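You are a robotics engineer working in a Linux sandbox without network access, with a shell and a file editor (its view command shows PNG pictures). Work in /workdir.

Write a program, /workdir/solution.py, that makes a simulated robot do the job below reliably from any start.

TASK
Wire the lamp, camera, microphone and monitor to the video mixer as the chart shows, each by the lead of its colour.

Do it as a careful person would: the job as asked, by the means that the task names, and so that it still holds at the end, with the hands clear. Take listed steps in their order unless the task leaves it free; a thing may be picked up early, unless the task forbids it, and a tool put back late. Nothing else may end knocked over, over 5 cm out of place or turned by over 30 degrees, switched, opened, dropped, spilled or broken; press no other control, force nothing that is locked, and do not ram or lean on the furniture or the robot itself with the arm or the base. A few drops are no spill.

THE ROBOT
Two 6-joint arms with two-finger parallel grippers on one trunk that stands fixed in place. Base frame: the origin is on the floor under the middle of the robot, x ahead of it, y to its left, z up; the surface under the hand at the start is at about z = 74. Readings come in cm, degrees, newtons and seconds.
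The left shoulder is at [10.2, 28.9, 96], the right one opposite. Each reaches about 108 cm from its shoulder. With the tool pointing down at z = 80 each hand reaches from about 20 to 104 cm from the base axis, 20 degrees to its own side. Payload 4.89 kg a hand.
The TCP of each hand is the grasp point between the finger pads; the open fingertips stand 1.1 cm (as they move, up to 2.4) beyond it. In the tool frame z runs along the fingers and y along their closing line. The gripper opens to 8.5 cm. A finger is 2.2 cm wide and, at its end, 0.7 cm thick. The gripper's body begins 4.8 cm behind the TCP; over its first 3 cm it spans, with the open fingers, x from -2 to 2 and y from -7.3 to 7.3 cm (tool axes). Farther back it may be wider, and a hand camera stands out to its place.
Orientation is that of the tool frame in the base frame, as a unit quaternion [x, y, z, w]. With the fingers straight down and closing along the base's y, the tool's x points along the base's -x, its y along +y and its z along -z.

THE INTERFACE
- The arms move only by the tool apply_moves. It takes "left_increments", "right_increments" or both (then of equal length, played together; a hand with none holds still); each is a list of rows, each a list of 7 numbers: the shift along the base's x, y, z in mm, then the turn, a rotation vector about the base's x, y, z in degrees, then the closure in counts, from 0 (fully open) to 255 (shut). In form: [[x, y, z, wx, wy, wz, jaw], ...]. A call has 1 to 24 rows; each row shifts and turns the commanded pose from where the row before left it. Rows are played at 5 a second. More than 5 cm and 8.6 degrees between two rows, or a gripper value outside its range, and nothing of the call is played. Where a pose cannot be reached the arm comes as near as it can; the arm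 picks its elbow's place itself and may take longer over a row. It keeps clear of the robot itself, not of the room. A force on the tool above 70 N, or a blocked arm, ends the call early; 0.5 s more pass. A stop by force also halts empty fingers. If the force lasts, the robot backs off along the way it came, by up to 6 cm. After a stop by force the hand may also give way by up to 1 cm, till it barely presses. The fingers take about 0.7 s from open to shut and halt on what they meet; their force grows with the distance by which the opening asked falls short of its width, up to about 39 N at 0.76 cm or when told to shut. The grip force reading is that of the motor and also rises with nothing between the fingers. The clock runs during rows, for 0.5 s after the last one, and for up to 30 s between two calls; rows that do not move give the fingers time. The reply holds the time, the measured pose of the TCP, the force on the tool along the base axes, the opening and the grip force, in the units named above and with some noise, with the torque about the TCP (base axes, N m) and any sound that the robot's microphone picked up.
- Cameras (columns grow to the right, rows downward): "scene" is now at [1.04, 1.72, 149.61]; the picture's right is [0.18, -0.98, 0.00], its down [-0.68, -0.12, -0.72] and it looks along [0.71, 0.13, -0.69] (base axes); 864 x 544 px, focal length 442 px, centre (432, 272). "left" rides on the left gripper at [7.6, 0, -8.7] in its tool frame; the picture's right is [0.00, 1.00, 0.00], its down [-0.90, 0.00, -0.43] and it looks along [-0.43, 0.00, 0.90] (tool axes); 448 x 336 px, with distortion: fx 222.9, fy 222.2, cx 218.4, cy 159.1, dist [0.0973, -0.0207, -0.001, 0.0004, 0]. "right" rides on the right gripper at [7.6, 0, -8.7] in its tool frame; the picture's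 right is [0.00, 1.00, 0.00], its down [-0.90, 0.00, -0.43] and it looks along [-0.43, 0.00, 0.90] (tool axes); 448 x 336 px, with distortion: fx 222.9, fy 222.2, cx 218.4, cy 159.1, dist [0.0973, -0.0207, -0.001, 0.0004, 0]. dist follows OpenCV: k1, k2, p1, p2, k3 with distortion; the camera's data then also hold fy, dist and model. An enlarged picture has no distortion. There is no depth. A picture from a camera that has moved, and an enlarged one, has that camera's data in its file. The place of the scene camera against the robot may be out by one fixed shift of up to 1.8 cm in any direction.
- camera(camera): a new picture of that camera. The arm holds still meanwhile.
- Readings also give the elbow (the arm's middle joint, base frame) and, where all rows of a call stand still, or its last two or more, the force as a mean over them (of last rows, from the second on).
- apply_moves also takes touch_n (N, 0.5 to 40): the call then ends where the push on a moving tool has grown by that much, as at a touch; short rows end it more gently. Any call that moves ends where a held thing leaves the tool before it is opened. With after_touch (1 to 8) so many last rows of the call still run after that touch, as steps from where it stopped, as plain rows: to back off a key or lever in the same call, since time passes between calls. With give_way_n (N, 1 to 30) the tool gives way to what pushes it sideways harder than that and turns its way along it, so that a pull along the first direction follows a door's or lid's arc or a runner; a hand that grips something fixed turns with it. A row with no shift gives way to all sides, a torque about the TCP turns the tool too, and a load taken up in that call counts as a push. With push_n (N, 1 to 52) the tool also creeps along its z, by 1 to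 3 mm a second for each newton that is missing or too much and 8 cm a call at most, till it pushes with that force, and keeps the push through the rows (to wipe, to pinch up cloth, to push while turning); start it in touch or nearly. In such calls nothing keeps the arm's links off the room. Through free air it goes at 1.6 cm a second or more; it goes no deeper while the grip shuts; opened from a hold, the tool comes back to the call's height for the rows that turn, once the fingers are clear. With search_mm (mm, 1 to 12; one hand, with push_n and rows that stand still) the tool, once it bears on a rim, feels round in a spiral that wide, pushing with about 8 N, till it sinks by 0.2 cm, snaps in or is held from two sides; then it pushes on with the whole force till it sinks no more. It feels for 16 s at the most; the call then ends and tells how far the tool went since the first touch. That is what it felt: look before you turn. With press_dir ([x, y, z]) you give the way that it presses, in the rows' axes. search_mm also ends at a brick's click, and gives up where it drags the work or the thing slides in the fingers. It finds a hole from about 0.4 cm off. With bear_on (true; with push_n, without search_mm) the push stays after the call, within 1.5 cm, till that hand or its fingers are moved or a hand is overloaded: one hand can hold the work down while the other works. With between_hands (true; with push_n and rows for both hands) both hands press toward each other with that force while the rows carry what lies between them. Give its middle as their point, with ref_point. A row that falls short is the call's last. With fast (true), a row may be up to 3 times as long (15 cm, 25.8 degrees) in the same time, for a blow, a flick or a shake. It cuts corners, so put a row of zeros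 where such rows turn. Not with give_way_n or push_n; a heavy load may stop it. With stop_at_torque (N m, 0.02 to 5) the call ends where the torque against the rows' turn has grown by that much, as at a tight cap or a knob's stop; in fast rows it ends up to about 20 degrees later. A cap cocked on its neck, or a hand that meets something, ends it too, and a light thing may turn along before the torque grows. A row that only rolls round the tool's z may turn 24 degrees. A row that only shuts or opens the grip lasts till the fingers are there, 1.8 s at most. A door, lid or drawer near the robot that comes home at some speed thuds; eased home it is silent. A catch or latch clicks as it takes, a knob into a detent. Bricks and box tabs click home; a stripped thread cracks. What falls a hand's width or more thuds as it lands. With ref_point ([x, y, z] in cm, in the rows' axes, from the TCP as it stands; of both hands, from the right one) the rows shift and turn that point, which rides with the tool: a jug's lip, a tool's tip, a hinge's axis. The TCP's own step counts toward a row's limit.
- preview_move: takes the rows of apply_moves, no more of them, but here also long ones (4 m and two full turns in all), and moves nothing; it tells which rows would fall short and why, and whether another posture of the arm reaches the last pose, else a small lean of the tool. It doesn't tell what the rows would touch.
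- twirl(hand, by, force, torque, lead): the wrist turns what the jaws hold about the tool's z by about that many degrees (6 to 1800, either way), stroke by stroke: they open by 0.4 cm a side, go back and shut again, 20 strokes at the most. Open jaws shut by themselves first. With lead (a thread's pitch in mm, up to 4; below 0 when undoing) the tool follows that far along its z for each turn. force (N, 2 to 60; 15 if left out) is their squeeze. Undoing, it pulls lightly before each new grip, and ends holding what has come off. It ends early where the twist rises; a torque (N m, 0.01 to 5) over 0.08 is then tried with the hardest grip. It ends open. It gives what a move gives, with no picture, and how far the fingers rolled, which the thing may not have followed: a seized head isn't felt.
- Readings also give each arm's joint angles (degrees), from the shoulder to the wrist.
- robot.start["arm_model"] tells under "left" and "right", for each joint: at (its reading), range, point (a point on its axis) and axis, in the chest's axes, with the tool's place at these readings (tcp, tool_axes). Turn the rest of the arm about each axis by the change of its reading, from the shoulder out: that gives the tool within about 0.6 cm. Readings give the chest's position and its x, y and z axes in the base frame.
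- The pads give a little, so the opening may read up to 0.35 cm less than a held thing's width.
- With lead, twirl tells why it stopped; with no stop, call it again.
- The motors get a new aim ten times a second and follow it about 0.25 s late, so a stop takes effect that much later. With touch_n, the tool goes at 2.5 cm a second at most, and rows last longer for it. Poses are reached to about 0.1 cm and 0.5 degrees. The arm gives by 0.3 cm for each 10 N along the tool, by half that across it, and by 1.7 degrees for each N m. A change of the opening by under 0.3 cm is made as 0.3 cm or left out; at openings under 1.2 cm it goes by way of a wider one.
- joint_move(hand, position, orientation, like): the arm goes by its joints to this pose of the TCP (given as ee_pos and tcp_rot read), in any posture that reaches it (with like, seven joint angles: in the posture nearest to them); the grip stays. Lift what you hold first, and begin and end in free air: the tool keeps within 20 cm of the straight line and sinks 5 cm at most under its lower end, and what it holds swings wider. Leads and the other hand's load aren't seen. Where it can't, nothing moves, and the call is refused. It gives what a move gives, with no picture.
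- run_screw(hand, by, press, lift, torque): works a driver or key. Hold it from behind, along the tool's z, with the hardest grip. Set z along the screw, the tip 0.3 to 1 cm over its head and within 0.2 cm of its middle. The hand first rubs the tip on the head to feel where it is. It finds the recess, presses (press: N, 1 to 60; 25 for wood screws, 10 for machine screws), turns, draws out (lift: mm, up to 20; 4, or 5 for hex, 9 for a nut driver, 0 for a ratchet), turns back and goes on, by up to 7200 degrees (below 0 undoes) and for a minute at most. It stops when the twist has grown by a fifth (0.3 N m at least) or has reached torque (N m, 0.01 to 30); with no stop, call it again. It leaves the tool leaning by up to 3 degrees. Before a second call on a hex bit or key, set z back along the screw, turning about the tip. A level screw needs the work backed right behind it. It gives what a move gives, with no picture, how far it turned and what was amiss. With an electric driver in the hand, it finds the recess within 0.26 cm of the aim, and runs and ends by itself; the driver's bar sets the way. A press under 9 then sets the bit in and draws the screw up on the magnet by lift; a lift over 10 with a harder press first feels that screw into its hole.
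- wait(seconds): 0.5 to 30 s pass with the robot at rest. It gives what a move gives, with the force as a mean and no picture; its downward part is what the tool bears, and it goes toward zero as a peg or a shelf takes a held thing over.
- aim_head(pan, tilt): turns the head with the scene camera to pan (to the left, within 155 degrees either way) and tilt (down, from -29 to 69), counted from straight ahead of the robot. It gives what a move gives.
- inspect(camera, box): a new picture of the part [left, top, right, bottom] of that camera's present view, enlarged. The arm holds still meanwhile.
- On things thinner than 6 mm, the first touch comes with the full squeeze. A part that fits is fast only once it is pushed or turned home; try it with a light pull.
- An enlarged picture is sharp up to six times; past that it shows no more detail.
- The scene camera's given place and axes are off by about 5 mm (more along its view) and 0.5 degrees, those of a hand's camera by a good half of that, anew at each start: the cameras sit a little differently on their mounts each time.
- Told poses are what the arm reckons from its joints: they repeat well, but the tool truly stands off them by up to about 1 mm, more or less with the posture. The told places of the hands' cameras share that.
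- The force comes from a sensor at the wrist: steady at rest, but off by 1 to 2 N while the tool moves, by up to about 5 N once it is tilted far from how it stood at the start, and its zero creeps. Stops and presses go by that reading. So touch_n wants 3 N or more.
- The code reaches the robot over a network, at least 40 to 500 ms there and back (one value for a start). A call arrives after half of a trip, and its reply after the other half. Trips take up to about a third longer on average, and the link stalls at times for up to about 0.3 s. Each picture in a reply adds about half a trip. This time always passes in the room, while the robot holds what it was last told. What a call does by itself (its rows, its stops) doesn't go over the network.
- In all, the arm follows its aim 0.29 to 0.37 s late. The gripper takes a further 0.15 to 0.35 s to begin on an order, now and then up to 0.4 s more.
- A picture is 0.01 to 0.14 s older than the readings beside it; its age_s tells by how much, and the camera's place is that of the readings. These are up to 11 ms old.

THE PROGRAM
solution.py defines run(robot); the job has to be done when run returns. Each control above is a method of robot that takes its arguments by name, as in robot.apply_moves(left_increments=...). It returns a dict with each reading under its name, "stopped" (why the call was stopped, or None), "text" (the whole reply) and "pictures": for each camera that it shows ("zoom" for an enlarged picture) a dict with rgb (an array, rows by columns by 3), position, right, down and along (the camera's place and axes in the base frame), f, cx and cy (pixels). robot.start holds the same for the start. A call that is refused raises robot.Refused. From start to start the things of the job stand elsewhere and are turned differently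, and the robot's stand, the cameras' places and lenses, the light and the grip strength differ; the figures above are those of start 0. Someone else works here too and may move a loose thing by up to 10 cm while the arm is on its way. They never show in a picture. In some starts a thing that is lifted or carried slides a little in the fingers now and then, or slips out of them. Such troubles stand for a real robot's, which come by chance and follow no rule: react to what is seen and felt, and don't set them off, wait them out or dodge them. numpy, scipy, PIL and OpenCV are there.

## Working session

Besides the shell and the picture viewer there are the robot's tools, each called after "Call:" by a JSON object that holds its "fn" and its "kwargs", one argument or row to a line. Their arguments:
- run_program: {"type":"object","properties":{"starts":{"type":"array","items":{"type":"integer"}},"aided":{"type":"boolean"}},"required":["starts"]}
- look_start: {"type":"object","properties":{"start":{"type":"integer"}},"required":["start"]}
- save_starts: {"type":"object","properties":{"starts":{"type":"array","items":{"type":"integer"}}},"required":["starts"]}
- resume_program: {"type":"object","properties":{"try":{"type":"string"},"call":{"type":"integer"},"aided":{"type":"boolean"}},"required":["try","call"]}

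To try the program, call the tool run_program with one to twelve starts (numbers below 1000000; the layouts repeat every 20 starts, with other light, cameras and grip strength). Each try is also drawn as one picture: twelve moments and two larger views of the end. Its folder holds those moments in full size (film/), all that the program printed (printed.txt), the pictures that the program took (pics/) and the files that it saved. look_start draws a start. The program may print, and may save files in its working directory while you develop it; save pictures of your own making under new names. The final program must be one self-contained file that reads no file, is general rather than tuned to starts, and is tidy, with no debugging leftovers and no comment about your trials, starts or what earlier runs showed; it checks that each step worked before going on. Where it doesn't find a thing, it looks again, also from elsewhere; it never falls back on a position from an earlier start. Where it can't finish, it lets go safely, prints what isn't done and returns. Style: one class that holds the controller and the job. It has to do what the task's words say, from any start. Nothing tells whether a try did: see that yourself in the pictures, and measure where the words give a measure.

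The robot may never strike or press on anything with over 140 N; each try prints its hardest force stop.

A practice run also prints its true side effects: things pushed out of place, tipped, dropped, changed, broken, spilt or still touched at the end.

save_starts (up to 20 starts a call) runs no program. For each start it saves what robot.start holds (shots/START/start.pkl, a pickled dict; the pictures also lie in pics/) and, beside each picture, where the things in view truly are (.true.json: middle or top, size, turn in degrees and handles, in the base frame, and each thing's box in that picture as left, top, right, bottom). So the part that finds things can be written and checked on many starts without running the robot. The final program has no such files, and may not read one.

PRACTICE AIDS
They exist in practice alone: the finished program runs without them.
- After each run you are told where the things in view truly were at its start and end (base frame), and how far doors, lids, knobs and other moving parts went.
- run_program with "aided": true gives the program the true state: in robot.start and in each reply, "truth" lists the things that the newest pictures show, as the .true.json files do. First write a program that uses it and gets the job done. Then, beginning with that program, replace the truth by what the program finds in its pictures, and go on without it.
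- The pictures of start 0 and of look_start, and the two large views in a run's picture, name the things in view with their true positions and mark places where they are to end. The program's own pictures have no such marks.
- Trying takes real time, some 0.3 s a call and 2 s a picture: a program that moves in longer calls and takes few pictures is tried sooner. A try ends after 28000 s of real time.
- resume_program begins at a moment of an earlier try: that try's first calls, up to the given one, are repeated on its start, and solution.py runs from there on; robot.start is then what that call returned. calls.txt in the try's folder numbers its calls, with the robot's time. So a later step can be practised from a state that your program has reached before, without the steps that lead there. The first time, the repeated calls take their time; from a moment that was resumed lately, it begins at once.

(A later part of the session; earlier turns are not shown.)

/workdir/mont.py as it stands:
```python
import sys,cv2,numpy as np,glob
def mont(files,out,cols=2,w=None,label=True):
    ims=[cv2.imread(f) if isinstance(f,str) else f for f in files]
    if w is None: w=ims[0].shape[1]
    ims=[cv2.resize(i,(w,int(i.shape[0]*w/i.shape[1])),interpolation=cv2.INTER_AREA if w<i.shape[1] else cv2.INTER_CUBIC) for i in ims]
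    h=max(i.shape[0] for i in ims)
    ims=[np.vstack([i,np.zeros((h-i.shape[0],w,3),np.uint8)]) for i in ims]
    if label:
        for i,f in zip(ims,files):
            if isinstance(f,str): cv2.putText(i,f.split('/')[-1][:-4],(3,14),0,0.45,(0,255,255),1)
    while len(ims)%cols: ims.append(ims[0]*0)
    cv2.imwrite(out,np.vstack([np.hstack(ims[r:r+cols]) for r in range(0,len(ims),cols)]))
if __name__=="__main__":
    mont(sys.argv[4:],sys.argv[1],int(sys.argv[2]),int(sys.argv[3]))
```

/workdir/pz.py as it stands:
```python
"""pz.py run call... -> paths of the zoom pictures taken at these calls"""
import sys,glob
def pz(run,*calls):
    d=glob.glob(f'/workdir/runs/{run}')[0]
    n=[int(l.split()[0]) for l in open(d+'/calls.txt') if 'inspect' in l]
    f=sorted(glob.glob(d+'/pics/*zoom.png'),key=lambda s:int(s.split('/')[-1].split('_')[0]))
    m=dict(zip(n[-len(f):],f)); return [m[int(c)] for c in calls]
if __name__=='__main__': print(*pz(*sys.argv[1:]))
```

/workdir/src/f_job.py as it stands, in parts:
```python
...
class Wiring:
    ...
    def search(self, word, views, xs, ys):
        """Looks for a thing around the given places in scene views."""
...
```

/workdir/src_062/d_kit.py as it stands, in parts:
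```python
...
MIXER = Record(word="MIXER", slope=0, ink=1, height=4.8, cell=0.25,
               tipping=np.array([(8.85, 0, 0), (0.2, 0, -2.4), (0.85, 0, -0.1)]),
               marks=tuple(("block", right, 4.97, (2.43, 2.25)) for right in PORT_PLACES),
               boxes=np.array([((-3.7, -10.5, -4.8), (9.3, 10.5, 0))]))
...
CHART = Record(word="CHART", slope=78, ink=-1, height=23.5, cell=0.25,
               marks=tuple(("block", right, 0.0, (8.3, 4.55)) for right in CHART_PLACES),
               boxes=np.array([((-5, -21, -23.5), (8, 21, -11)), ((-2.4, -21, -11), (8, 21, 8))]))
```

```bash
cd /workdir && sed -n 1,45p runs/062_start467/log.txt | cut -c1-170; grep -h -e " pick " -e " socket " runs/062_start467/log.txt | cut -c1-170 | head -30; python mont.py my/a.png 4 450 $(python pz.py 062_start467 208 213 216 242 245 247 547 550 552 607 609 1429)
```

```text
7 t6 search CHART [105.18 -2.07 97.5 -1.1] 0.80
7 t6 words CHART [0 1 2 3] [0.7 0.89 0.92 0.9]
10 t6 search MIC [78.55 -16.9 77 0.24] 0.76
10 t6 search MIXER [82.61 0.77 78.8 0.06] 0.98
10 t6 search MONITOR [78.44 -29.01 77 -0.32] 0.81
10 t6 search LAMP [80.88 31.86 77 14.8] 0.80
10 t6 search CAMERA [82.88 19.36 77 -3.18] 0.81
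16 t31 mount left [-0.22 0.3 -0.2] 0.36 0.20
16 t31 glare left 0.00 [216 188 147]
18 t33 words MIXER [0 1 3 4] [0.93 0.93 0.92 0.95]
18 t33 mixer [79.68 0.63 78.78 0.3] 0.84
20 t36 sight CAMERA [79.84 17.34 76.98 -5.18] [-3.04 -2.03 0 -1.99] 0.17
22 t38 sight CAMERA [79.89 17.33 76.98 -3.17] [-2.99 -2.03 0 0.02] 0.16
24 t40 sight CAMERA [79.95 18.91 76.98 -3.23] [-2.93 -0.45 0 -0.04] 0.85
26 t43 sight LAMP [78.18 30.38 76.98 5.74] [-2.7 -1.49 0 -9.06] 0.10
28 t45 sight LAMP [78.15 30.49 76.98 29.68] [-2.72 -1.37 0 14.88] 0.20
30 t48 sight LAMP [77.97 30.37 76.98 -1.68] [-2.91 -1.49 0 -16.47] 0.18
32 t51 sight LAMP [78.08 30.54 76.98 24.85] [-2.8 -1.33 0 10.05] 0.19
34 t54 sight LAMP [78.05 30.43 76.98 0.69] [-2.83 -1.43 0 -14.11] 0.20
36 t56 sight LAMP [77.91 30.39 76.98 -8.02] [-2.97 -1.47 0 -22.82] 0.14
38 t58 sight LAMP [77.97 31.32 76.98 15.41] [-2.91 -0.54 0 0.62] 0.87
45 t69 mount right [-0.23 -0.16 -0.27] 0.39 0.07
45 t69 glare right 0.00 [250 210 158]
47 t71 sight MIC [76.04 -17.04 76.98 0.14] [-2.51 -0.14 0 -0.1] 0.88
49 t74 sight MONITOR [81.43 -28.98 76.98 -13.36] [2.98 0.04 0 -13.04] 0.09
51 t76 sight MONITOR [81.97 -30 76.98 -1.79] [3.52 -0.98 0 -1.47] 0.22
53 t79 sight MONITOR [81.94 -30.17 76.98 0.2] [3.5 -1.16 0 0.52] 0.18
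55 t82 sight MONITOR [81.95 -29.92 76.98 -2.42] [3.51 -0.91 0 -2.1] 0.21
57 t85 sight MONITOR [81.85 -30.4 76.98 0.33] [3.41 -1.39 0 0.65] 0.19
59 t88 sight MONITOR [81.99 -29.56 76.98 -0.72] [3.55 -0.55 0 -0.4] 0.14
61 t89 sight MONITOR [82 -29.46 76.98 -0.86] [3.56 -0.45 0 -0.54] 0.20
61 t89 TROUBLE the MONITOR is not where it was seen
65 t93 search CHART [105.21 -2.26 97.48 -1.02] 0.80
65 t93 words CHART [0 1 2 3] [0.71 0.88 0.91 0.89]
68 t93 search MIC [78.58 -17.05 76.98 0.17] 0.77
68 t93 search MIXER [82.63 0.62 78.78 0.1] 0.98
68 t93 search MONITOR [78.49 -29.17 76.98 -0.34] 0.81
68 t93 search LAMP [80.85 31.69 76.98 15.83] 0.79
68 t93 search CAMERA [82.86 19.21 76.98 -3.02] 0.80
74 t115 mount left [0 0 -0] 0.37 0.00
74 t115 glare left 0.00 [220 192 150]
76 t117 words MIXER [0 1 3 4] [0.9 0.92 0.94 0.93]
76 t117 mixer [79.87 0.97 79.04 0.1] 0.84
78 t120 sight CAMERA [80.01 17.63 77.24 -4.32] [-2.85 -1.58 0 -1.3] 0.17
80 t122 sight CAMERA [80.13 18.28 77.24 -6.68] [-2.73 -0.93 0 -3.66] 0.20
130 t201 pick MIC <left True -20 0.20 0 0> [0.1 0.13 0 0.17 0] propped [0.01 0 -0 0.07 0.7] 0.00 0.48
207 t320 pick MIC <right False 20 0.15 0 0> [-0.25 -0.21 0 -0.19 0] propped [-0.06 -0.03 -0.07 -0.06 0.02] 0.00 0.53
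236 t382 pick MONITOR <right False 20 0.15 0 0> [-0.23 0.2 0 -0.09 0] propped [-0.02 0 -0.01 -0.08 0.26] 0.00 0.52
247 t399 socket MONITOR False [0 0.04 0] 0.80
286 t464 pick MIC <right False 20 0.15 0 0> [-0.11 -0.29 0 0.11 0] propped [0.02 0 0.01 -0.07 0.21] 0.00 0.50
316 t527 pick MONITOR <right False 20 0.15 0 0> [-0.2 0.02 0 -0.01 0] propped [-0.02 -0 -0.02 0.06 -0.03] 0.00 0.54
327 t545 socket MONITOR False [0 0 0] 0.77
350 t585 pick MONITOR <right True 0 0.55 0 0> [0.26 0.02 0 0.22 0] propped [0.03 -0.01 -0.04 0.09 -0.48] 0.00 0.54
372 t634 pick MIC <right True 0 0.55 0 0> [0.18 -0.7 0 -1.97 0] propped [0.02 -0.04 -0.09 0.03 3.95] 0.02 0.39
396 t681 pick MIC <right False 20 0.15 0 0> [0.29 -0.17 0 -1.78 0] propped [-0.17 -0.16 0.19 2.48 1.44] 0.00 0.30
420 t729 pick MIC <left True 0 0.55 0 0> [0.03 -0.91 0 -1.68 0] propped [-0.04 -0.06 -0.15 -0.34 5.12] 0.02 0.41
444 t771 pick MIC <right False 20 0.15 0 0> [0.03 -0.5 0 -0.55 0] propped [-0.01 0.03 0.05 -0.06 0.43] 0.00 0.48
470 t820 pick MIC <right False 20 0.15 0 0> [0.26 -0.41 0 -2.03 0] propped [-0.23 -0.01 0.34 3.04 0.59] 0.00 0.33
494 t868 pick MIC <left True 0 0.55 0 0> [-0.11 -0.86 0 -1.48 0] propped [-0.03 -0.03 -0.09 -0.35 4.85] 0.02 0.44
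516 t911 pick LAMP <left True 0 0.20 0 0> [0.45 -0.24 0 -0.34 0] propped [0.07 -0.03 -0.15 -0.04 0.61] 0.00 0.52
541 t965 pick CAMERA <left False 20 0.15 0 0> [-0.16 -0.68 0 0.45 0] propped [-0.08 0.01 -0.08 -0.26 0.43] 0.00 0.53
552 t983 socket CAMERA False [0 0 0] 0.84
601 t1067 pick LAMP <left False 20 0.15 0 0> [-0.08 -0.61 0 -0.23 0] propped [-0.12 0.08 -0.14 -0.06 -0.03] 0.00 0.53
628 t1125 pick MIC <right False 20 0.15 0 0> [0.5 -0.36 0 -1.15 0] propped [-0.21 -0.13 0.1 -0.36 2.43] 0.05 0.34
655 t1184 pick LAMP <left False 20 0.15 0 0> [0.04 -0.73 0 0.47 0] propped [-0.06 -0.01 -0.05 -0.11 0.62] 0.00 0.48
682 t1242 pick MIC <right True 0 0.55 0 0> [0.06 0.04 0 -0.7 0] propped [-0 0.01 -0.02 0.02 0.3] 0.00 0.54
704 t1284 pick CAMERA <left True 0 0.20 0 0> [0.42 -0.23 0 -0.15 0] propped [0.03 -0.01 -0.05 0.2 -0.87] 0.00 0.54
728 t1336 pick MIC <left False 20 0.15 0 0> [0.26 -0.21 0 -0.59 0] propped [0.01 -0.11 -0.14 0.03 0.09] 0.00 0.52
752 t1379 pick MIC <left False 35 0.55 0 0> [0.16 0.13 0 1.72 0] propped [-0.16 -0.06 0.16 -0.24 -1.08] 0.00 0.33
775 t1418 pick CAMERA <left False 20 0.15 0 0> [-0.2 -0.64 0 0.25 0] propped [-0.06 0.02 -0.08 -0.05 -0.55] 0.00 0.56
786 t1436 socket CAMERA False [-0 -0.04 0] 0.83
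832 t1507 pick LAMP <left True 0 0.55 0 0> [-0.11 0 0 -0.26 0] propped [0.03 0.06 -0.13 -0.09 0.79] 0.34 0.52
854 t1543 pick CAMERA <left True 0 0.55 0 0> [0.38 -0.81 0 -0.65 0] propped [-0.03 0.04 0.17 -0.05 3.49] 0.00 0.32
884 t1601 pick CAMERA <left False 20 0.15 0 0> [-0.4 -0.29 0 -2.44 0] propped [-0.06 -0.27 0.32 1.88 1.61] 0.00 0.27
905 t1646 pick LAMP <left False 20 0.15 0 0> [-0.22 -0.35 0 0.04 0] propped [-0.01 0.05 -0.08 -0.06 0.37] 0.00 0.49Traceback (most recent call last):
  File "/workdir/pz.py", line 8, in <module>
    if __name__=='__main__': print(*pz(*sys.argv[1:]))
                                    ~~^^^^^^^^^^^^^^^
  File "/workdir/pz.py", line 7, in pz
    m=dict(zip(n[-len(f):],f)); return [m[int(c)] for c in calls]
                                        ~^^^^^^^^
KeyError: 208
Traceback (most recent call last):
  File "/workdir/mont.py", line 14, in <module>
    mont(sys.argv[4:],sys.argv[1],int(sys.argv[2]),int(sys.argv[3]))
    ~~~~^^^^^^^^^^^^^^^^^^^^^^^^^^^^^^^^^^^^^^^^^^^^^^^^^^^^^^^^^^^^
  File "/workdir/mont.py", line 6, in mont
    h=max(i.shape[0] for i in ims)
ValueError: max() iterable argument is empty
```

View /workdir/my/a.png

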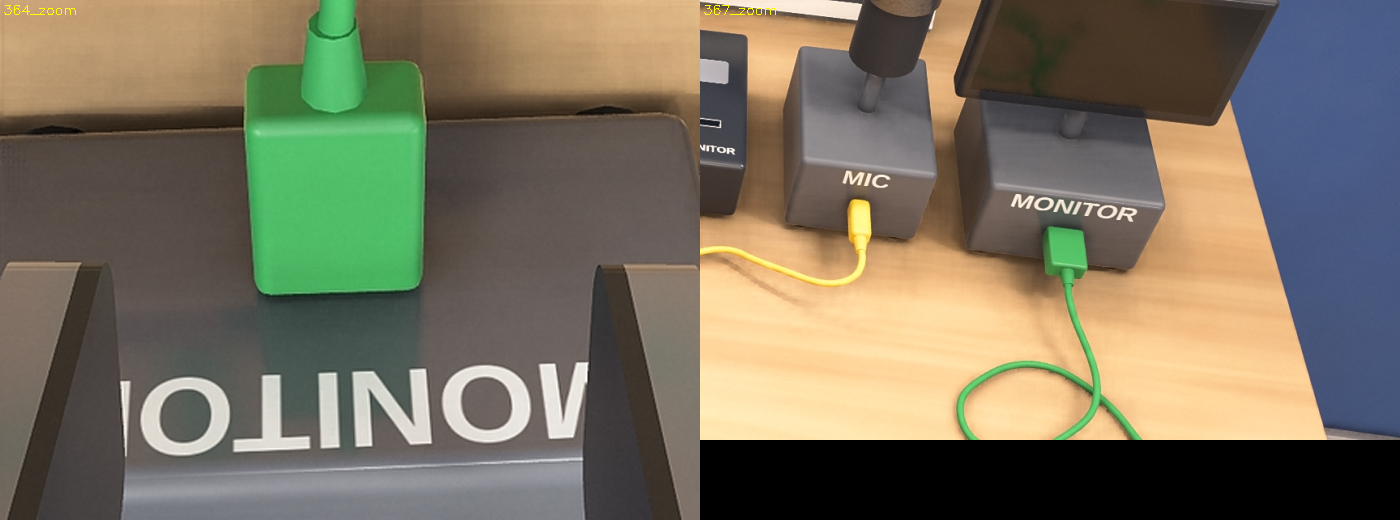

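```bash
cd /workdir && awk '$1>=684 && $1<=740' runs/062_start475/log.txt | cut -c1-220; awk '$1>=686 && $1<=702' runs/062_start475/moves.txt | cut -c1-260; sed -n 690,700p runs/062_start475/calls.txt | cut -c1-250; cat pz.py
```

```text
686 t1131 lead LAMP () () ()
686 t1131 lead CAMERA () () ()
686 t1131 weak plug MIC [83.31 -4.8 74.81 173.5 0] 0.24
686 t1131 weak plug MIC [79.58 68.64 74.81 107.43 0] 0.17
686 t1131 lead MIC ([63.9 5.27 74.81 189.81 0]) ((None, False)) ()
686 t1131 lead MONITOR () () ()
686 t1131 options
686 t1131 options
686 t1131 options
686 t1131 options
686 t1131 options cMIC:15.1 cMIC:16.1 sMIC:9.7 tMIC:26.0
686 t1131 STEP shift MIC [63.9 5.27 74.81 189.81 0] <left True 0 0.55 -65 0> [61.4 0.94 77.16 -5 -0 0]
690 t1141 pick MIC <left True 0 0.55 -65 0> [-0.31 -0.08 0 -5.49 0] propped [-0.01 0.04 0.07 6.98 18.31] 0.00 0.54
695 t1149 TROUBLE stopped in row 2 (left hand): the force on the tool passed its limit at 70 N (the readings are from after the stop); the commanded pose is now the measured one
701 t1155 fingers 0
705 t1160 lead LAMP () () ()
705 t1160 lead CAMERA () () ()
705 t1160 weak plug MIC [86.01 -2.03 74.81 100.73 0] 0.18
705 t1160 weak plug MIC [83.3 -4.8 74.81 173.64 0] 0.24
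705 t1160 weak plug MIC [79.2 69.85 74.81 125.86 0] 0.11
705 t1160 lead MIC ([63.99 3.82 74.81 194.86 0]) ((None, False)) ()
705 t1160 lead MONITOR () () ()
705 t1160 options
705 t1160 options
705 t1160 options
705 t1160 options
705 t1160 options cMIC:29.3 cMIC:28.7 sMIC:13.6 tMIC:26.2
705 t1160 STEP shift MIC [63.99 3.82 74.81 194.86 0] <right False 35 0.55 -65 0> [62.86 -0.63 77.36 175 35 0]
709 t1170 pick MIC <right False 35 0.55 -65 0> [-0.36 0.13 0 24.39 0] propped [0.04 -0.17 0.14 -25.13 19.53] 0.63 0.47
723 t1191 fingers 0
728 t1198 search MIXER [84.04 11.92 79.01 -9.79] 0.87
728 t1198 track MIXER 0.24 [-0.63 0.58 0 -2.99]
728 t1198 lead LAMP () () ()
728 t1198 lead CAMERA () () ()
728 t1198 weak plug MIC [85.61 -1.65 74.81 309.95 0] 0.21
728 t1198 weak plug MIC [83.33 -4.66 74.81 204.82 0] 0.26
728 t1198 weak plug MIC [80.14 67.35 74.81 120.59 0] 0.20
728 t1198 lead MIC ([60.56 -0.63 74.81 179.7 0]) ((None, False)) ()
728 t1198 lead MONITOR () () ()
728 t1198 options
728 t1198 options
728 t1198 options
728 t1198 options
728 t1198 options cMIC:2.5 cMIC:2.5 sMIC:9.3 tMIC:25.2
728 t1198 STEP connect MIC True [60.56 -0.63 74.81 179.7 0] <right True 34 0.15 0 0>
730 t1209 sight MIXER [84.08 12.08 79.01 -10.13] [0.04 0.16 0 -0.33] 0.43
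732 t1211 sight MIXER [84.01 12.07 79.01 -10.11] [-0.03 0.15 0 -0.31] 0.38
732 t1211 TROUBLE the MIXER is not where it was seen
736 t1217 lead LAMP () () ()
736 t1217 lead CAMERA () () ()
736 t1217 weak plug MIC [85.63 -1.67 74.81 309.96 0] 0.21
736 t1217 weak plug MIC [83.33 -4.66 74.81 204.78 0] 0.25
736 t1217 weak plug MIC [79.43 68.96 74.81 94.53 0] 0.17
736 t1217 lead MIC ([60.56 -0.64 74.81 179.74 0]) ((None, False)) ()
736 t1217 lead MONITOR () () ()
736 t1217 options
736 t1217 options
736 t1217 options
736 t1217 options
736 t1217 options cMIC:2.9 cMIC:2.4 sMIC:6.2 tMIC:25.0
736 t1217 STEP connect MIC True [60.56 -0.64 74.81 179.74 0] <right True 34 0.15 0 0>
738 t1226 sight MIXER [84.2 12.13 79.01 -10.11] [0.16 0.21 0 -0.32] 0.51
687 l [64.9 -0.6 83.2 -55.2 0 0] dev [-0.07 0.09 0] [0.3 -0 0.2] F [0 0 -0]
689 l [63.9 5.3 82.2 -55.2 0 0] dev [0.01 -0.05 0.01] [-0.4 -0.2 -0.3] F [0 -0 -1]
691 l [63.1 5.8 79.9 -53.7 18.3 0] dev [-0 -0 -0] [0.1 0.2 0.1] F [0 -1 -0]
692 l [63.1 5.8 77.4 -53.7 18.3 0] dev [0.01 0.01 -0.03] [0.1 0.2 0.1] F [-0 -1 -0]
693 l [63.1 5.8 77.4 -53.7 18.3 0] dev [-0.05 -0 0.31] [-0 -0.3 -0] F [-2 1 6]
694 l [63.1 5.8 77.4 -53.7 18.3 0] dev [-0 -0.03 0.35] [-0.3 0.2 -0.1] F [-5 -0 15]
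695 l [63.1 5.8 77.4 -53.7 18.3 0] dev [0.16 0.2 0.16] [0.1 -0.5 -0.1] F [-1 -0 -0] stops so far: 1, the hardest at 70 N stopped in row 2 (left hand): the force on the tool passed its limit at 70 N (the readings are from after the stop); the commanded pose is 
696 l [63.1 5.8 77.7 -53.7 18.3 0] dev [0.08 0.05 -0] [-0 0 -0] F [0 -0 -0] stops so far: 1, the hardest at 70 N
697 l [63.1 5.8 77.7 -53.7 18.3 0] dev [-0.02 0.03 -0] [-0 0 -0] F [-0 -0 -1] stops so far: 1, the hardest at 70 N
698 l [63.1 5.8 79.2 -53.7 18.3 0] dev [0.03 -0.09 0.01] [-0 0 -0] F [-0 -0 -1] stops so far: 1, the hardest at 70 N
699 l [63.1 5.8 79.2 -53.7 18.3 0] dev [-0 0.01 -0.01] [-0 0 -0] F [0 -1 -1] stops so far: 1, the hardest at 70 N
700 l [63.1 5.8 82.7 -53.7 18.3 0] dev [-0 0.02 0.01] [-0 0 -0] F [-0 -1 -1] stops so far: 1, the hardest at 70 N
702 l [38 58 103 0 0 0] dev [-0.02 -0.03 0.07] [-0.2 -0.2 -0] F [-0 -0 -1] stops so far: 1, the hardest at 70 N
690 1141.1 s inspect
691 1143.5 s apply_moves
692 1145.4 s apply_moves
693 1146.5 s apply_moves
694 1147.6 s apply_moves
695 1148.7 s apply_moves
696 1149.6 s apply_moves
697 1151.1 s apply_moves
698 1152.2 s apply_moves
699 1153.9 s apply_moves
700 1155.4 s apply_moves
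"""pz.py run call... -> paths of the zoom pictures taken at these calls"""
import sys,glob
def pz(run,*calls):
    d=glob.glob(f'/workdir/runs/{run}')[0]
    n=[int(l.split()[0]) for l in open(d+'/calls.txt') if 'inspect' in l]
    f=sorted(glob.glob(d+'/pics/*zoom.png'),key=lambda s:int(s.split('/')[-1].split('_')[0]))
    m=dict(zip(n[-len(f):],f)); return [m[int(c)] for c in calls]
if __name__=='__main__': print(*pz(*sys.argv[1:]))
```

```bash
cd /workdir && python mont.py my/a.png 3 600 $(python pz.py 062_start475 688 690 709 730 732) runs/062_start475/sv_0686.jpg
```

```text
(no output)
```

View /workdir/my/a.png

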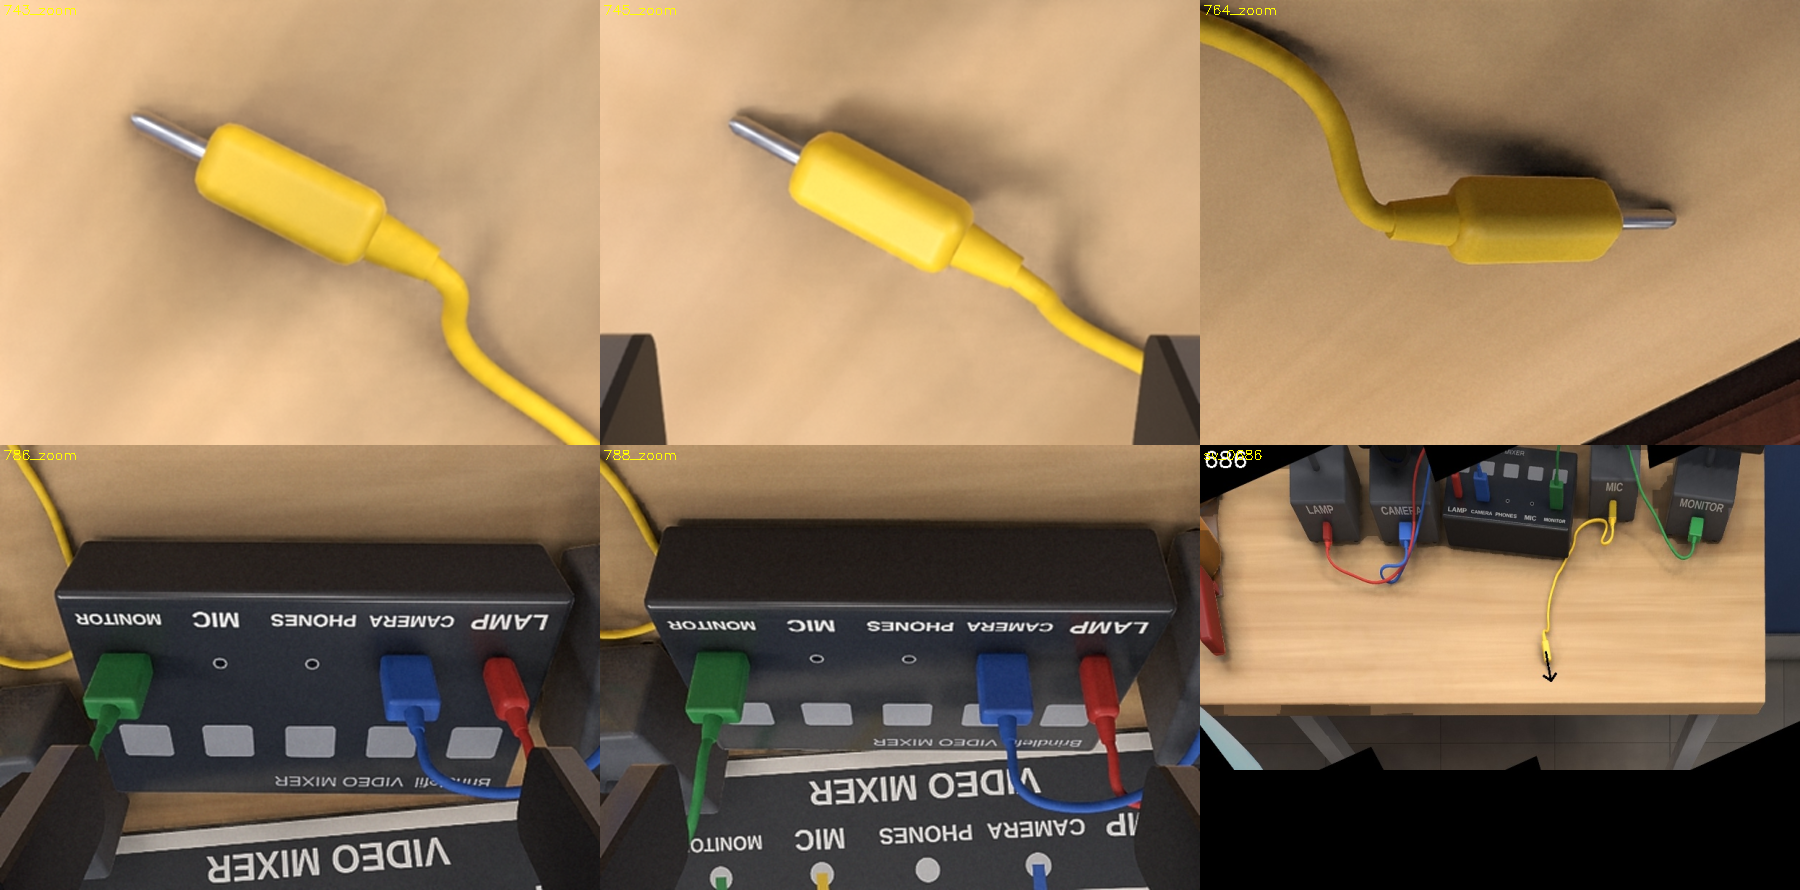

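```bash
cd /workdir && awk '$1>=100 && $1<=222' runs/062_start475/log.txt | grep -v -e weak -e "options$" | cut -c1-230; grep -e "mixer" -e "sight" runs/062_start475/log.txt | head -8; python mont.py my/a.png 3 640 runs/062_start475/sv_0045.jpg runs/062_start475/sv_0104.jpg $(python pz.py 062_start475 124 135 143 150) runs/062_start475/sv_0165.jpg runs/062_start475/sv_0220.jpg runs/062_start475/sv_0434.jpg
```

```text
104 t165 lead LAMP ([72.76 48 74.81 157.21 0], [67.37 35.19 74.81 157.47 0]) ((None, False), (None, False)) (LAMP)
104 t165 lead CAMERA ([71.87 16.67 74.81 495.57 0], [60.64 3.85 74.81 159.99 0]) ((None, False), (None, False)) ()
104 t165 lead MIC ([73.79 5.11 74.81 187.99 0], [75.92 -8.68 74.81 188.51 0]) ((7, False), (None, False)) (MIXER, MIC)
104 t165 lead MONITOR ([73.07 -22.12 74.81 213.65 0], [65.39 -10.5 74.81 213.54 0]) ((19, False), (20, False)) ()
104 t165 options fMIC:0.9 fMIC:1.4 fMIC:1.9 fMIC:2.4 fMIC:2.1 fMIC:1.7 fMIC:2.2 fMIC:5.1 fMIC:2.7 fMIC:3.3
104 t165 STEP free MIC [73.79 5.11 74.81 187.99 0] <right True -35 0.20 0 0> ((MIXER, 0, 20), (MIC, -20, 20))
106 t175 sight MIXER [86.05 10.11 79.01 1.99] [-0.03 -0.03 0 0.38] 0.63
108 t177 sight MIC [86.4 -6.02 77.21 -2.07] [-0.08 -0.16 0 -0.32] 0.88
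113 t189 pick MIC <right True -35 0.20 0 0> [-0.06 0 0 0.15 0] propped [0.25 0.05 -0.29 0.22 0.05] 0.00 0.47
122 t207 pressing MIXER [-14.4 2.3 36.8]
123 t209 tipped MIXER [-18.7 1 38.2]
134 t221 strains [0 0.3 0.3 0.5 0.7 0.8 0.6 1.9 4.9 7.2]
134 t221 pulled False [6.6 -3 1] [66.39 5.01 78.81 4.07 35 0]
141 t231 pressing MIC [-6.3 1.2 2.4]
142 t233 tipped MIC [-5.5 1 1.5]
149 t241 strains [0 0.5 0.9 3.4 4.8 6.1]
149 t241 pulled False [5.6 -2.1 -0.1] [64.92 5.03 78.81 3.19 35 0]
160 t254 fingers 0
165 t264 search MIXER [85.5 10.72 79.01 -0.56] 0.87
165 t264 track MIXER 0.26 [-0.55 0.61 0 -2.55]
165 t264 track MIC 0.74 [0.48 0.08 0 0]
165 t264 lead LAMP ([72.77 48.01 74.81 157.13 0], [67.38 35.19 74.81 157.25 0]) ((None, False), (None, False)) (LAMP)
165 t264 lead CAMERA ([71.9 16.6 74.81 133.39 0], [60.56 3.78 74.81 148.27 0]) ((None, False), (None, False)) ()
165 t264 lead MIC ([67.43 5.16 74.81 184.99 0], [75.78 -8.96 74.81 179.75 0]) ((13, False), (26, False)) (MIXER, MIC)
165 t264 lead MONITOR ([73.07 -22.12 74.81 213.64 0], [65.39 -10.5 74.81 213.56 0]) ((18, False), (21, False)) ()
165 t264 options fMIC:0.8 fMIC:1.4 fMIC:1.3 fMIC:1.8 fMIC:2.4 fMIC:2.3 fMIC:2.2 fMIC:1.7 fMIC:2.2 fMIC:4.6 fMIC:2.7 fMIC:3.3
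165 t264 STEP free MIC [67.43 5.16 74.81 184.99 0] <right True -20 0.20 0 0> ((MIXER, 0, 20), (MIC, -20, 20))
167 t275 sight MIXER [85.57 10.71 79.01 -1.53] [0.07 -0.01 0 -0.97] 0.74
169 t278 sight MIC [86.83 -6.13 77.21 -1.39] [-0.05 -0.19 0 0.67] 0.86
174 t289 pick MIC <right True -20 0.20 0 0> [-0.05 0.02 0 -0.02 0] propped [0.13 0.02 -0.21 0.1 0.24] 0.00 0.47
183 t308 pressing MIXER [-11.7 2.4 36.5]
184 t309 tipped MIXER [-15.7 3.4 37.2]
190 t316 strains [0 0.7 0.8 4.1 6.9]
190 t316 pulled False [6.1 -3.9 0.2] [63.9 5.12 78.84 3.86 20 0]
197 t327 pressing MIC [-5.3 1.5 1.1]
198 t329 tipped MIC [-4.7 -0.1 0.5]
204 t335 strains [0 0.5 3.4 4.1 4.4]
204 t335 pulled False [4.2 -2 -0.5] [63.14 5.13 78.84 3.31 20 0]
215 t348 fingers 0
220 t358 search MIXER [84.81 11.24 79.01 -4.85] 0.94
220 t358 track MIXER 0.27 [-0.76 0.54 0 -3.32]
220 t358 track MIC 0.71 [-0.47 0.31 0 0]
220 t358 lead LAMP ([72.77 48 74.81 157.16 0], [67.39 35.18 74.81 157.35 0]) ((None, False), (None, False)) (LAMP)
220 t358 lead CAMERA ([71.88 16.52 74.81 490 0], [60.54 3.77 74.81 146.6 0]) ((None, False), (None, False)) ()
220 t358 lead MIC ([64.97 5.12 74.81 183.74 0], [75.28 -9.48 74.81 181.17 0]) ((15, False), (24, False)) ()
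220 t358 lead MONITOR ([73.07 -22.12 74.81 213.65 0], [65.39 -10.5 74.81 213.52 0]) ((18, False), (22, False)) ()
220 t358 options fLAM:-1.5 fLAM:-1.3 fLAM:-0.5 fLAM:-0.3
220 t358 STEP free LAMP [67.39 35.18 74.81 157.35 0] <right True -35 0.20 35 0> ((LAMP, 0, 20))
222 t368 sight LAMP [82.95 41.83 77.21 0.92] [-0.02 0.02 0 0.08] 0.91
20 t35 mixer [86.11 10.14 79.01 1.55] 0.81
22 t38 sight CAMERA [82.63 28.56 77.21 -0.37] [-1.85 -0.57 0 -0.74] 0.82
24 t40 sight LAMP [82.97 41.81 77.21 0.84] [-1.8 -0.82 0 -1.58] 0.91
33 t53 sight MIC [86.47 -5.86 77.21 -1.74] [-1.93 0.18 0 -0.83] 0.87
35 t56 sight MONITOR [89.27 -21.18 77.21 -7.7] [3.92 -0.67 0 0.36] 0.19
37 t58 sight MONITOR [89.08 -21.11 77.21 -11.27] [3.73 -0.6 0 -3.21] 0.19
39 t60 sight MONITOR [88.98 -21.3 77.21 -8.79] [3.64 -0.79 0 -0.73] 0.19
41 t63 sight MONITOR [83.53 -19.84 77.21 -7.1] [-1.82 0.68 0 0.96] 0.78
```

View /workdir/my/a.png

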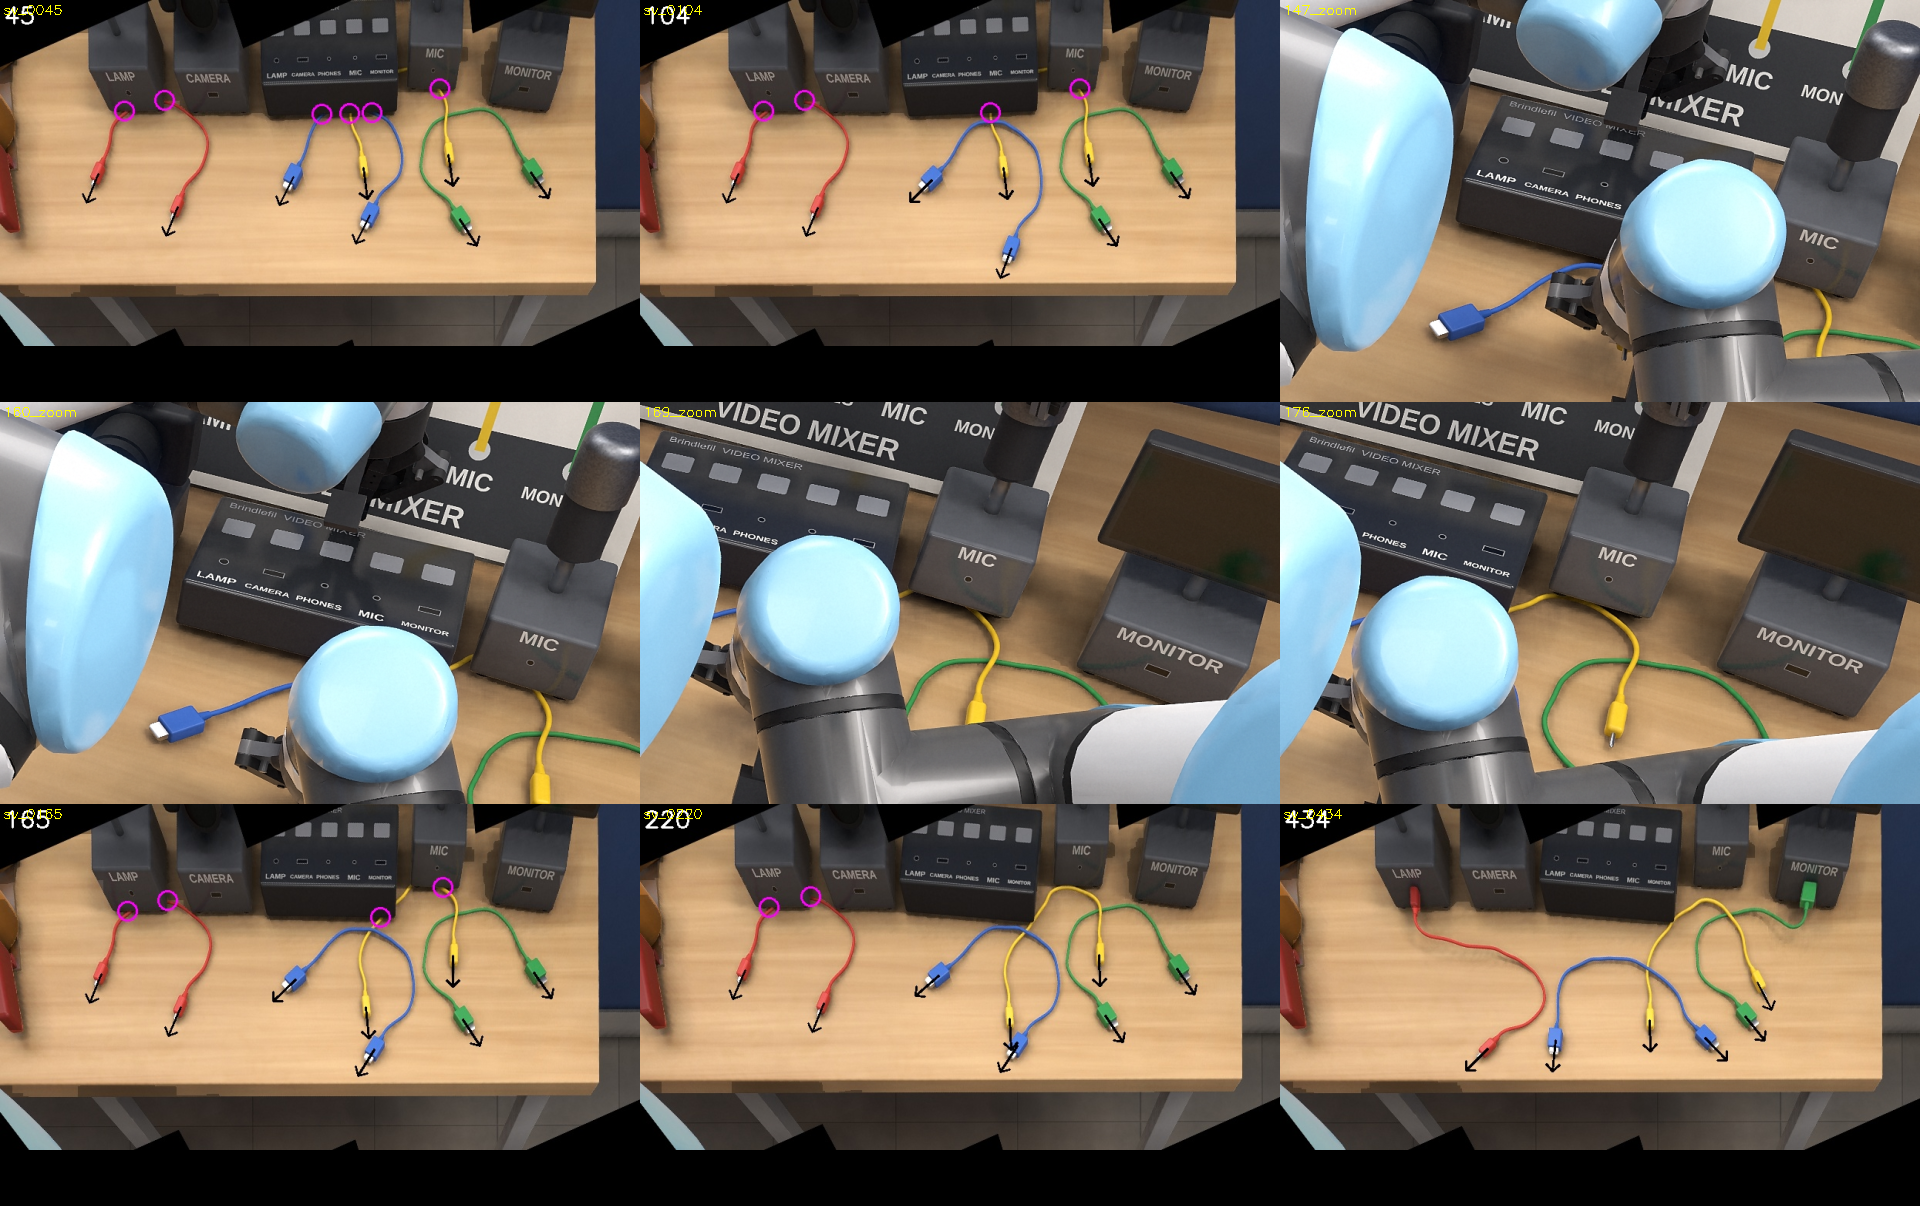

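```bash
cd /workdir && cat > t52.py <<'EOF'
import glob,re
for d in sorted(glob.glob('runs/04[46]_*')+glob.glob('runs/062_*'),key=lambda d:int(d[-3:])%20):
    L=open(d+'/log.txt').read().splitlines(); M={l.split()[0]:l for l in open(d+'/moves.txt')}
    chart=[l for l in L if 'search CHART' in l][-1].split('[')[1].split(']')[0]
    ms=[l for l in L if 'search MIXER' in l][0].split('[')[1].split(']')[0]
    for i,l in enumerate(L):
        if 'sight MIXER' in l: s=l.split('[')[1].split(']')[0]
        if 'pressing MIXER' in l:
            n=l.split()[0]; n2=L[i+1].split()[0]
            pulled=[x for x in L[i:i+6] if 'pulled' in x or 'TROUB' in x][0].split()[3]
            print(d[5:],n,s,'| gap',round(float(chart.split()[0])-float(ms.split()[0]),1),'|',l.split('MIXER')[1],re.search(r'dev (\[.*?\])',M[n])[1],L[i+1].split('MIXER')[1],re.search(r'dev (\[.*?\]) (\[.*?\])',M[n2]).groups(),M[n].split()[1],M[n].split()[5:7],pulled)
EOF
python t52.py
```

```text
044_start421 54 80.91 4.98 78.83 -1.49 | gap 19.8 |  [-14.6 4.6 38] [-0.17 -0.04 2.43]  [-13.7 1.5 38.3] ('[-0.22 -0.13 2.47]', '[-0.4 -0.2 -0.2]') l ['-1.5', '20'] True
062_start461 54 80.86 5.07 78.76 -1.37 | gap 20.5 |  [-11.7 4.6 40.5] [-0.21 -0 2.52]  [-14.6 5.8 41.5] ('[-0.27 0.01 2.54]', '[-0.1 -0.5 0.3]') l ['-1.4', '20'] False
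046_start444 53 79.62 5.57 78.87 -0.54 | gap 19.6 |  [-13 4.4 40.5] [-0.17 -0.04 2.45]  [-16.1 3 41.6] ('[-0.3 -0.11 2.56]', '[-0.2 0.5 0.1]') l ['-0.5', '8'] False
044_start424 57 79.71 5.5 78.76 -0.47 | gap 19.8 |  [-11.7 3.2 38.3] [-0.13 -0.07 2.38]  [-13.1 2.8 39.7] ('[-0.19 -0.09 2.4]', '[-0.2 0.1 -0.1]') l ['-0.5', '8'] True
062_start464 57 79.77 5.57 78.88 -0.12 | gap 19.3 |  [-13.4 6.2 40.6] [-0.22 -0.03 2.38]  [-14 5.4 39.6] ('[-0.26 -0.05 2.42]', '[-0.3 -0.3 -0]') l ['-0.1', '8'] False
046_start446 55 79.14 5.27 78.85 1.46 | gap 19.2 |  [-11.8 4.5 40.2] [-0.16 -0.06 2.5]  [-12.2 5.2 39.7] ('[-0.11 -0.05 2.48]', '[0.2 -0.3 -0.1]') l ['1.5', '20'] True
062_start466 55 79.05 5.27 78.88 1.45 | gap 19.4 |  [-13.7 6.1 41.1] [-0.2 0.06 2.44]  [-12.8 5 40.6] ('[-0.15 0.04 2.47]', '[-0.2 -0.5 0.2]') l ['1.4', '20'] True
046_start447 54 79.7 0.49 78.79 0.13 | gap 22.1 |  [-9.9 -4.5 39.3] [-0.2 -0 2.48]  [-15.2 -3.6 40.3] ('[-0.39 0.02 2.54]', '[0.1 0.4 0.1]') r ['0.1', '8'] True
044_start387 70 79.66 0.47 78.8 -0.07 | gap 21.6 |  [-11.3 -4.9 38.6] [-0.13 0.07 2.43]  [-15.8 -5.2 40.3] ('[-0.37 0.08 2.48]', '[0.3 0.2 0.1]') r ['-0.1', '8'] True
062_start467 140 79.95 0.37 79.04 0.03 | gap 22.6 |  [-10.2 -4.8 34.9] [-0.18 0.04 2.17]  [-14.9 -3.6 35.5] ('[-0.37 0.04 2.21]', '[-0 0.2 0.2]') r ['0', '8'] True
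046_start448 53 81.8 10.06 78.86 1.17 | gap 17.4 |  [-15.4 4.9 39.6] [-0.21 -0.03 2.46]  [-13.5 4 39.4] ('[-0.2 -0.07 2.5]', '[-0.2 -0.5 0.1]') l ['1.2', '20'] True
062_start468 59 81.91 10 78.85 1.07 | gap 17.1 |  [-14.7 3.8 40.3] [-0.21 -0.02 2.48]  [-11.9 3.4 39.9] ('[-0.22 -0.04 2.47]', '[-0.3 -1 0.2]') l ['1.1', '20'] True
044_start430 51 79.77 5.14 78.86 5.25 | gap 19.6 |  [-13.8 -6.8 38] [-0.2 -0.04 2.5]  [-14 -4.5 38.4] ('[-0.25 0.06 2.56]', '[0.4 -0.2 0.4]') r ['5.3', '20'] True
046_start452 51 78.41 9.95 78.92 0.48 | gap 22.2 |  [-12.2 3.6 41.3] [-0.2 -0.02 2.42]  [-15.2 3.5 42.2] ('[-0.27 -0.05 2.47]', '[-0.1 0.5 -0.3]') l ['0.5', '8'] True
062_start472 51 78.42 9.91 78.81 0.49 | gap 23.1 |  [-12 3.9 41.1] [-0.14 -0.03 2.4]  [-11.9 1.5 39.3] ('[-0.17 -0.06 2.42]', '[0.1 -0.1 -0.1]') l ['0.5', '8'] True
046_start455 51 86.26 10.22 79.01 1.9 | gap 20.2 |  [-11.8 2.7 36.9] [-0.14 -0.02 2.36]  [-14.6 1 37.2] ('[-0.27 -0.18 2.44]', '[0 -0.3 0.1]') l ['1.9', '20'] True
046_start455 86 86.09 10.2 79.01 2.2 | gap 20.2 |  [-12.8 3.6 39.2] [-0.17 -0.03 2.37]  [-16.8 0.8 38.4] ('[-0.35 -0.15 2.47]', '[-0.3 -0.3 -0.3]') l ['2.2', '20'] False
046_start455 133 83.02 12.69 79.01 -15.85 | gap 20.2 |  [-14.3 2.9 38.1] [-0.16 -0.1 2.39]  [-13.6 3.7 39.2] ('[-0.15 -0.1 2.41]', '[-0.4 -0.5 -0.4]') l ['-15.8', '20'] True
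062_start475 61 86.09 10.15 79.01 1.62 | gap 20.2 |  [-12.9 4.3 37.1] [-0.18 -0.01 2.32]  [-15.8 0.7 37.3] ('[-0.3 -0.08 2.37]', '[-0.1 -0 -0.1]') l ['1.6', '20'] True
062_start475 122 86.05 10.11 79.01 1.99 | gap 20.2 |  [-14.4 2.3 36.8] [-0.19 -0.06 2.34]  [-18.7 1 38.2] ('[-0.36 -0.15 2.41]', '[0 -0.4 -0.2]') l ['2', '20'] False
062_start475 183 85.57 10.71 79.01 -1.53 | gap 20.2 |  [-11.7 2.4 36.5] [-0.18 -0.04 2.32]  [-15.7 3.4 37.2] ('[-0.3 -0.07 2.39]', '[-0.1 -0.5 0]') l ['-1.5', '20'] False
044_start436 53 85.13 5.7 78.8 -2.26 | gap 21.6 |  [-11.8 4.2 40] [-0.18 -0.05 2.49]  [-14.4 4.3 39.8] ('[-0.29 -0.07 2.54]', '[0.1 -0.2 0.2]') l ['-2.3', '20'] True
```

```bash
cd /workdir && cat > t53.py <<'EOF'
import glob,re,numpy as np
rows=[]
for d in sorted(glob.glob('runs/04[46]_*')+glob.glob('runs/062_*')):
    L=open(d+'/log.txt').read().splitlines(); M=open(d+'/moves.txt').read().splitlines()
    for l in L:
        if ' pick ' in l:
            n=int(l.split()[0]); ms=[m for m in M if int(m.split()[0])>n][:7]
            aims=[re.search(r'\[(.*?)\]',m)[1] for m in ms]
            k=[i for i in range(1,5) if len(aims)>i+2 and aims[i]==aims[i+1]==aims[i+2]]
            if not k: continue
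            k=k[-1]
            dev=[float(re.search(r'dev \[(.*?)\]',m)[1].split()[2]) for m in ms[k-1:k+3]]; F=[float(re.search(r'F \[(.*?)\]',m)[1].split()[2]) for m in ms[k-1:k+3]]
            rows.append((max(F[1:])-F[0],d[5:],n,re.search('<.*>',l)[0],dev,F))
print(len(rows))
for r in sorted(rows)[::-1][:25]: print(r)
EOF
python t53.py; ls runs/062_start475/state_01*
```

```text
528
(19.0, '062_start464', 327, '<right True 0 0.55 0 0>', [0.3, 0.3, 0.28, 0.25], [6.0, 12.0, 19.0, 25.0])
(15.0, '062_start475', 690, '<left True 0 0.55 -65 0>', [-0.03, 0.31, 0.35, 0.16], [-0.0, 6.0, 15.0, -0.0])
(9.0, '062_start467', 1185, '<right True 20 0.55 35 0>', [0.03, -0.02, 0.15, 0.26], [-0.0, -0.0, 2.0, 9.0])
(7.0, '062_start467', 854, '<left True 0 0.55 0 0>', [0.05, -0.02, 0.04, 0.21], [1.0, 1.0, 2.0, 8.0])
(7.0, '062_start467', 752, '<left False 35 0.55 0 0>', [0.08, -0.02, 0.09, 0.28], [1.0, 1.0, 3.0, 8.0])
(6.0, '062_start472', 101, '<right True -20 0.20 35 0>', [-0.05, 0.22, 0.11, 0.08], [-0.0, 2.0, 5.0, 6.0])
(5.0, '062_start467', 1839, '<right True 0 0.55 35 0>', [0.07, 0.08, 0.08, 0.07], [-1.0, 2.0, 4.0, 4.0])
(5.0, '046_start451', 167, '<left False 20 0.15 0 0>', [-0.03, -0.02, 0.13, 0.11], [0.0, 0.0, 0.0, 5.0])
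(5.0, '044_start430', 137, '<right False 20 0.15 0 0>', [-0.03, 0.05, 0.08, 0.07], [1.0, 1.0, 3.0, 6.0])
(4.0, '062_start475', 709, '<right False 35 0.55 -65 0>', [-0.05, 0.11, 0.12, -0.1], [-1.0, 2.0, 3.0, 3.0])
(4.0, '062_start475', 228, '<right True -35 0.20 35 0>', [0.01, 0.02, 0.03, 0.07], [1.0, 2.0, 5.0, 4.0])
(4.0, '062_start474', 257, '<right False 20 0.15 0 0>', [0.03, 0.03, 0.03, 0.0], [0.0, 0.0, 3.0, 4.0])
(4.0, '062_start472', 268, '<left False 20 0.15 0 0>', [-0.05, 0.06, 0.01, 0.05], [0.0, 0.0, 3.0, 4.0])
(4.0, '062_start467', 1817, '<right True 35 0.55 35 0>', [0.01, 0.05, -0.02, 0.08], [-1.0, -1.0, -0.0, 3.0])
(4.0, '044_start417', 172, '<right True 34 0.15 0 0>', [-0.07, 0.05, 0.02, -0.02], [0.0, -0.0, 1.0, 4.0])
(3.0, '062_start478', 253, '<right True 34 0.15 0 0>', [-0.05, 0.07, 0.03, 0.03], [3.0, 3.0, 6.0, 6.0])
(3.0, '062_start477', 314, '<right True 34 0.15 0 0>', [0.05, 0.05, 0.04, 0.04], [0.0, 0.0, 3.0, 3.0])
(3.0, '062_start477', 217, '<left False 20 0.15 0 0>', [0.01, 0.01, 0.02, 0.01], [0.0, 0.0, 1.0, 3.0])
(3.0, '062_start475', 607, '<left True 34 0.15 0 0>', [-0.02, -0.02, 0.1, 0.05], [0.0, 0.0, -0.0, 3.0])
(3.0, '062_start475', 479, '<left False 20 0.15 0 0>', [-0.05, 0.03, 0.03, 0.04], [0.0, -0.0, 2.0, 3.0])
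(3.0, '062_start475', 315, '<left False 20 0.15 0 0>', [-0.07, 0.05, 0.04, 0.04], [0.0, -0.0, 2.0, 3.0])
(3.0, '062_start474', 410, '<left True 34 0.15 0 0>', [-0.02, 0.01, 0.03, 0.04], [-2.0, -2.0, -1.0, 1.0])
(3.0, '062_start474', 342, '<right True 34 0.15 0 0>', [-0.04, 0.03, 0.03, 0.06], [1.0, 0.0, 0.0, 4.0])
(3.0, '062_start474', 155, '<left True 0 0.20 0 0>', [0.04, 0.02, 0.04, 0.03], [-1.0, -1.0, 0.0, 2.0])
(3.0, '062_start472', 393, '<right True 28 0.15 0 0>', [-0.09, 0.04, 0.05, 0.03], [0.0, -0.0, -0.0, 3.0])
runs/062_start475/state_0160.pkl
```

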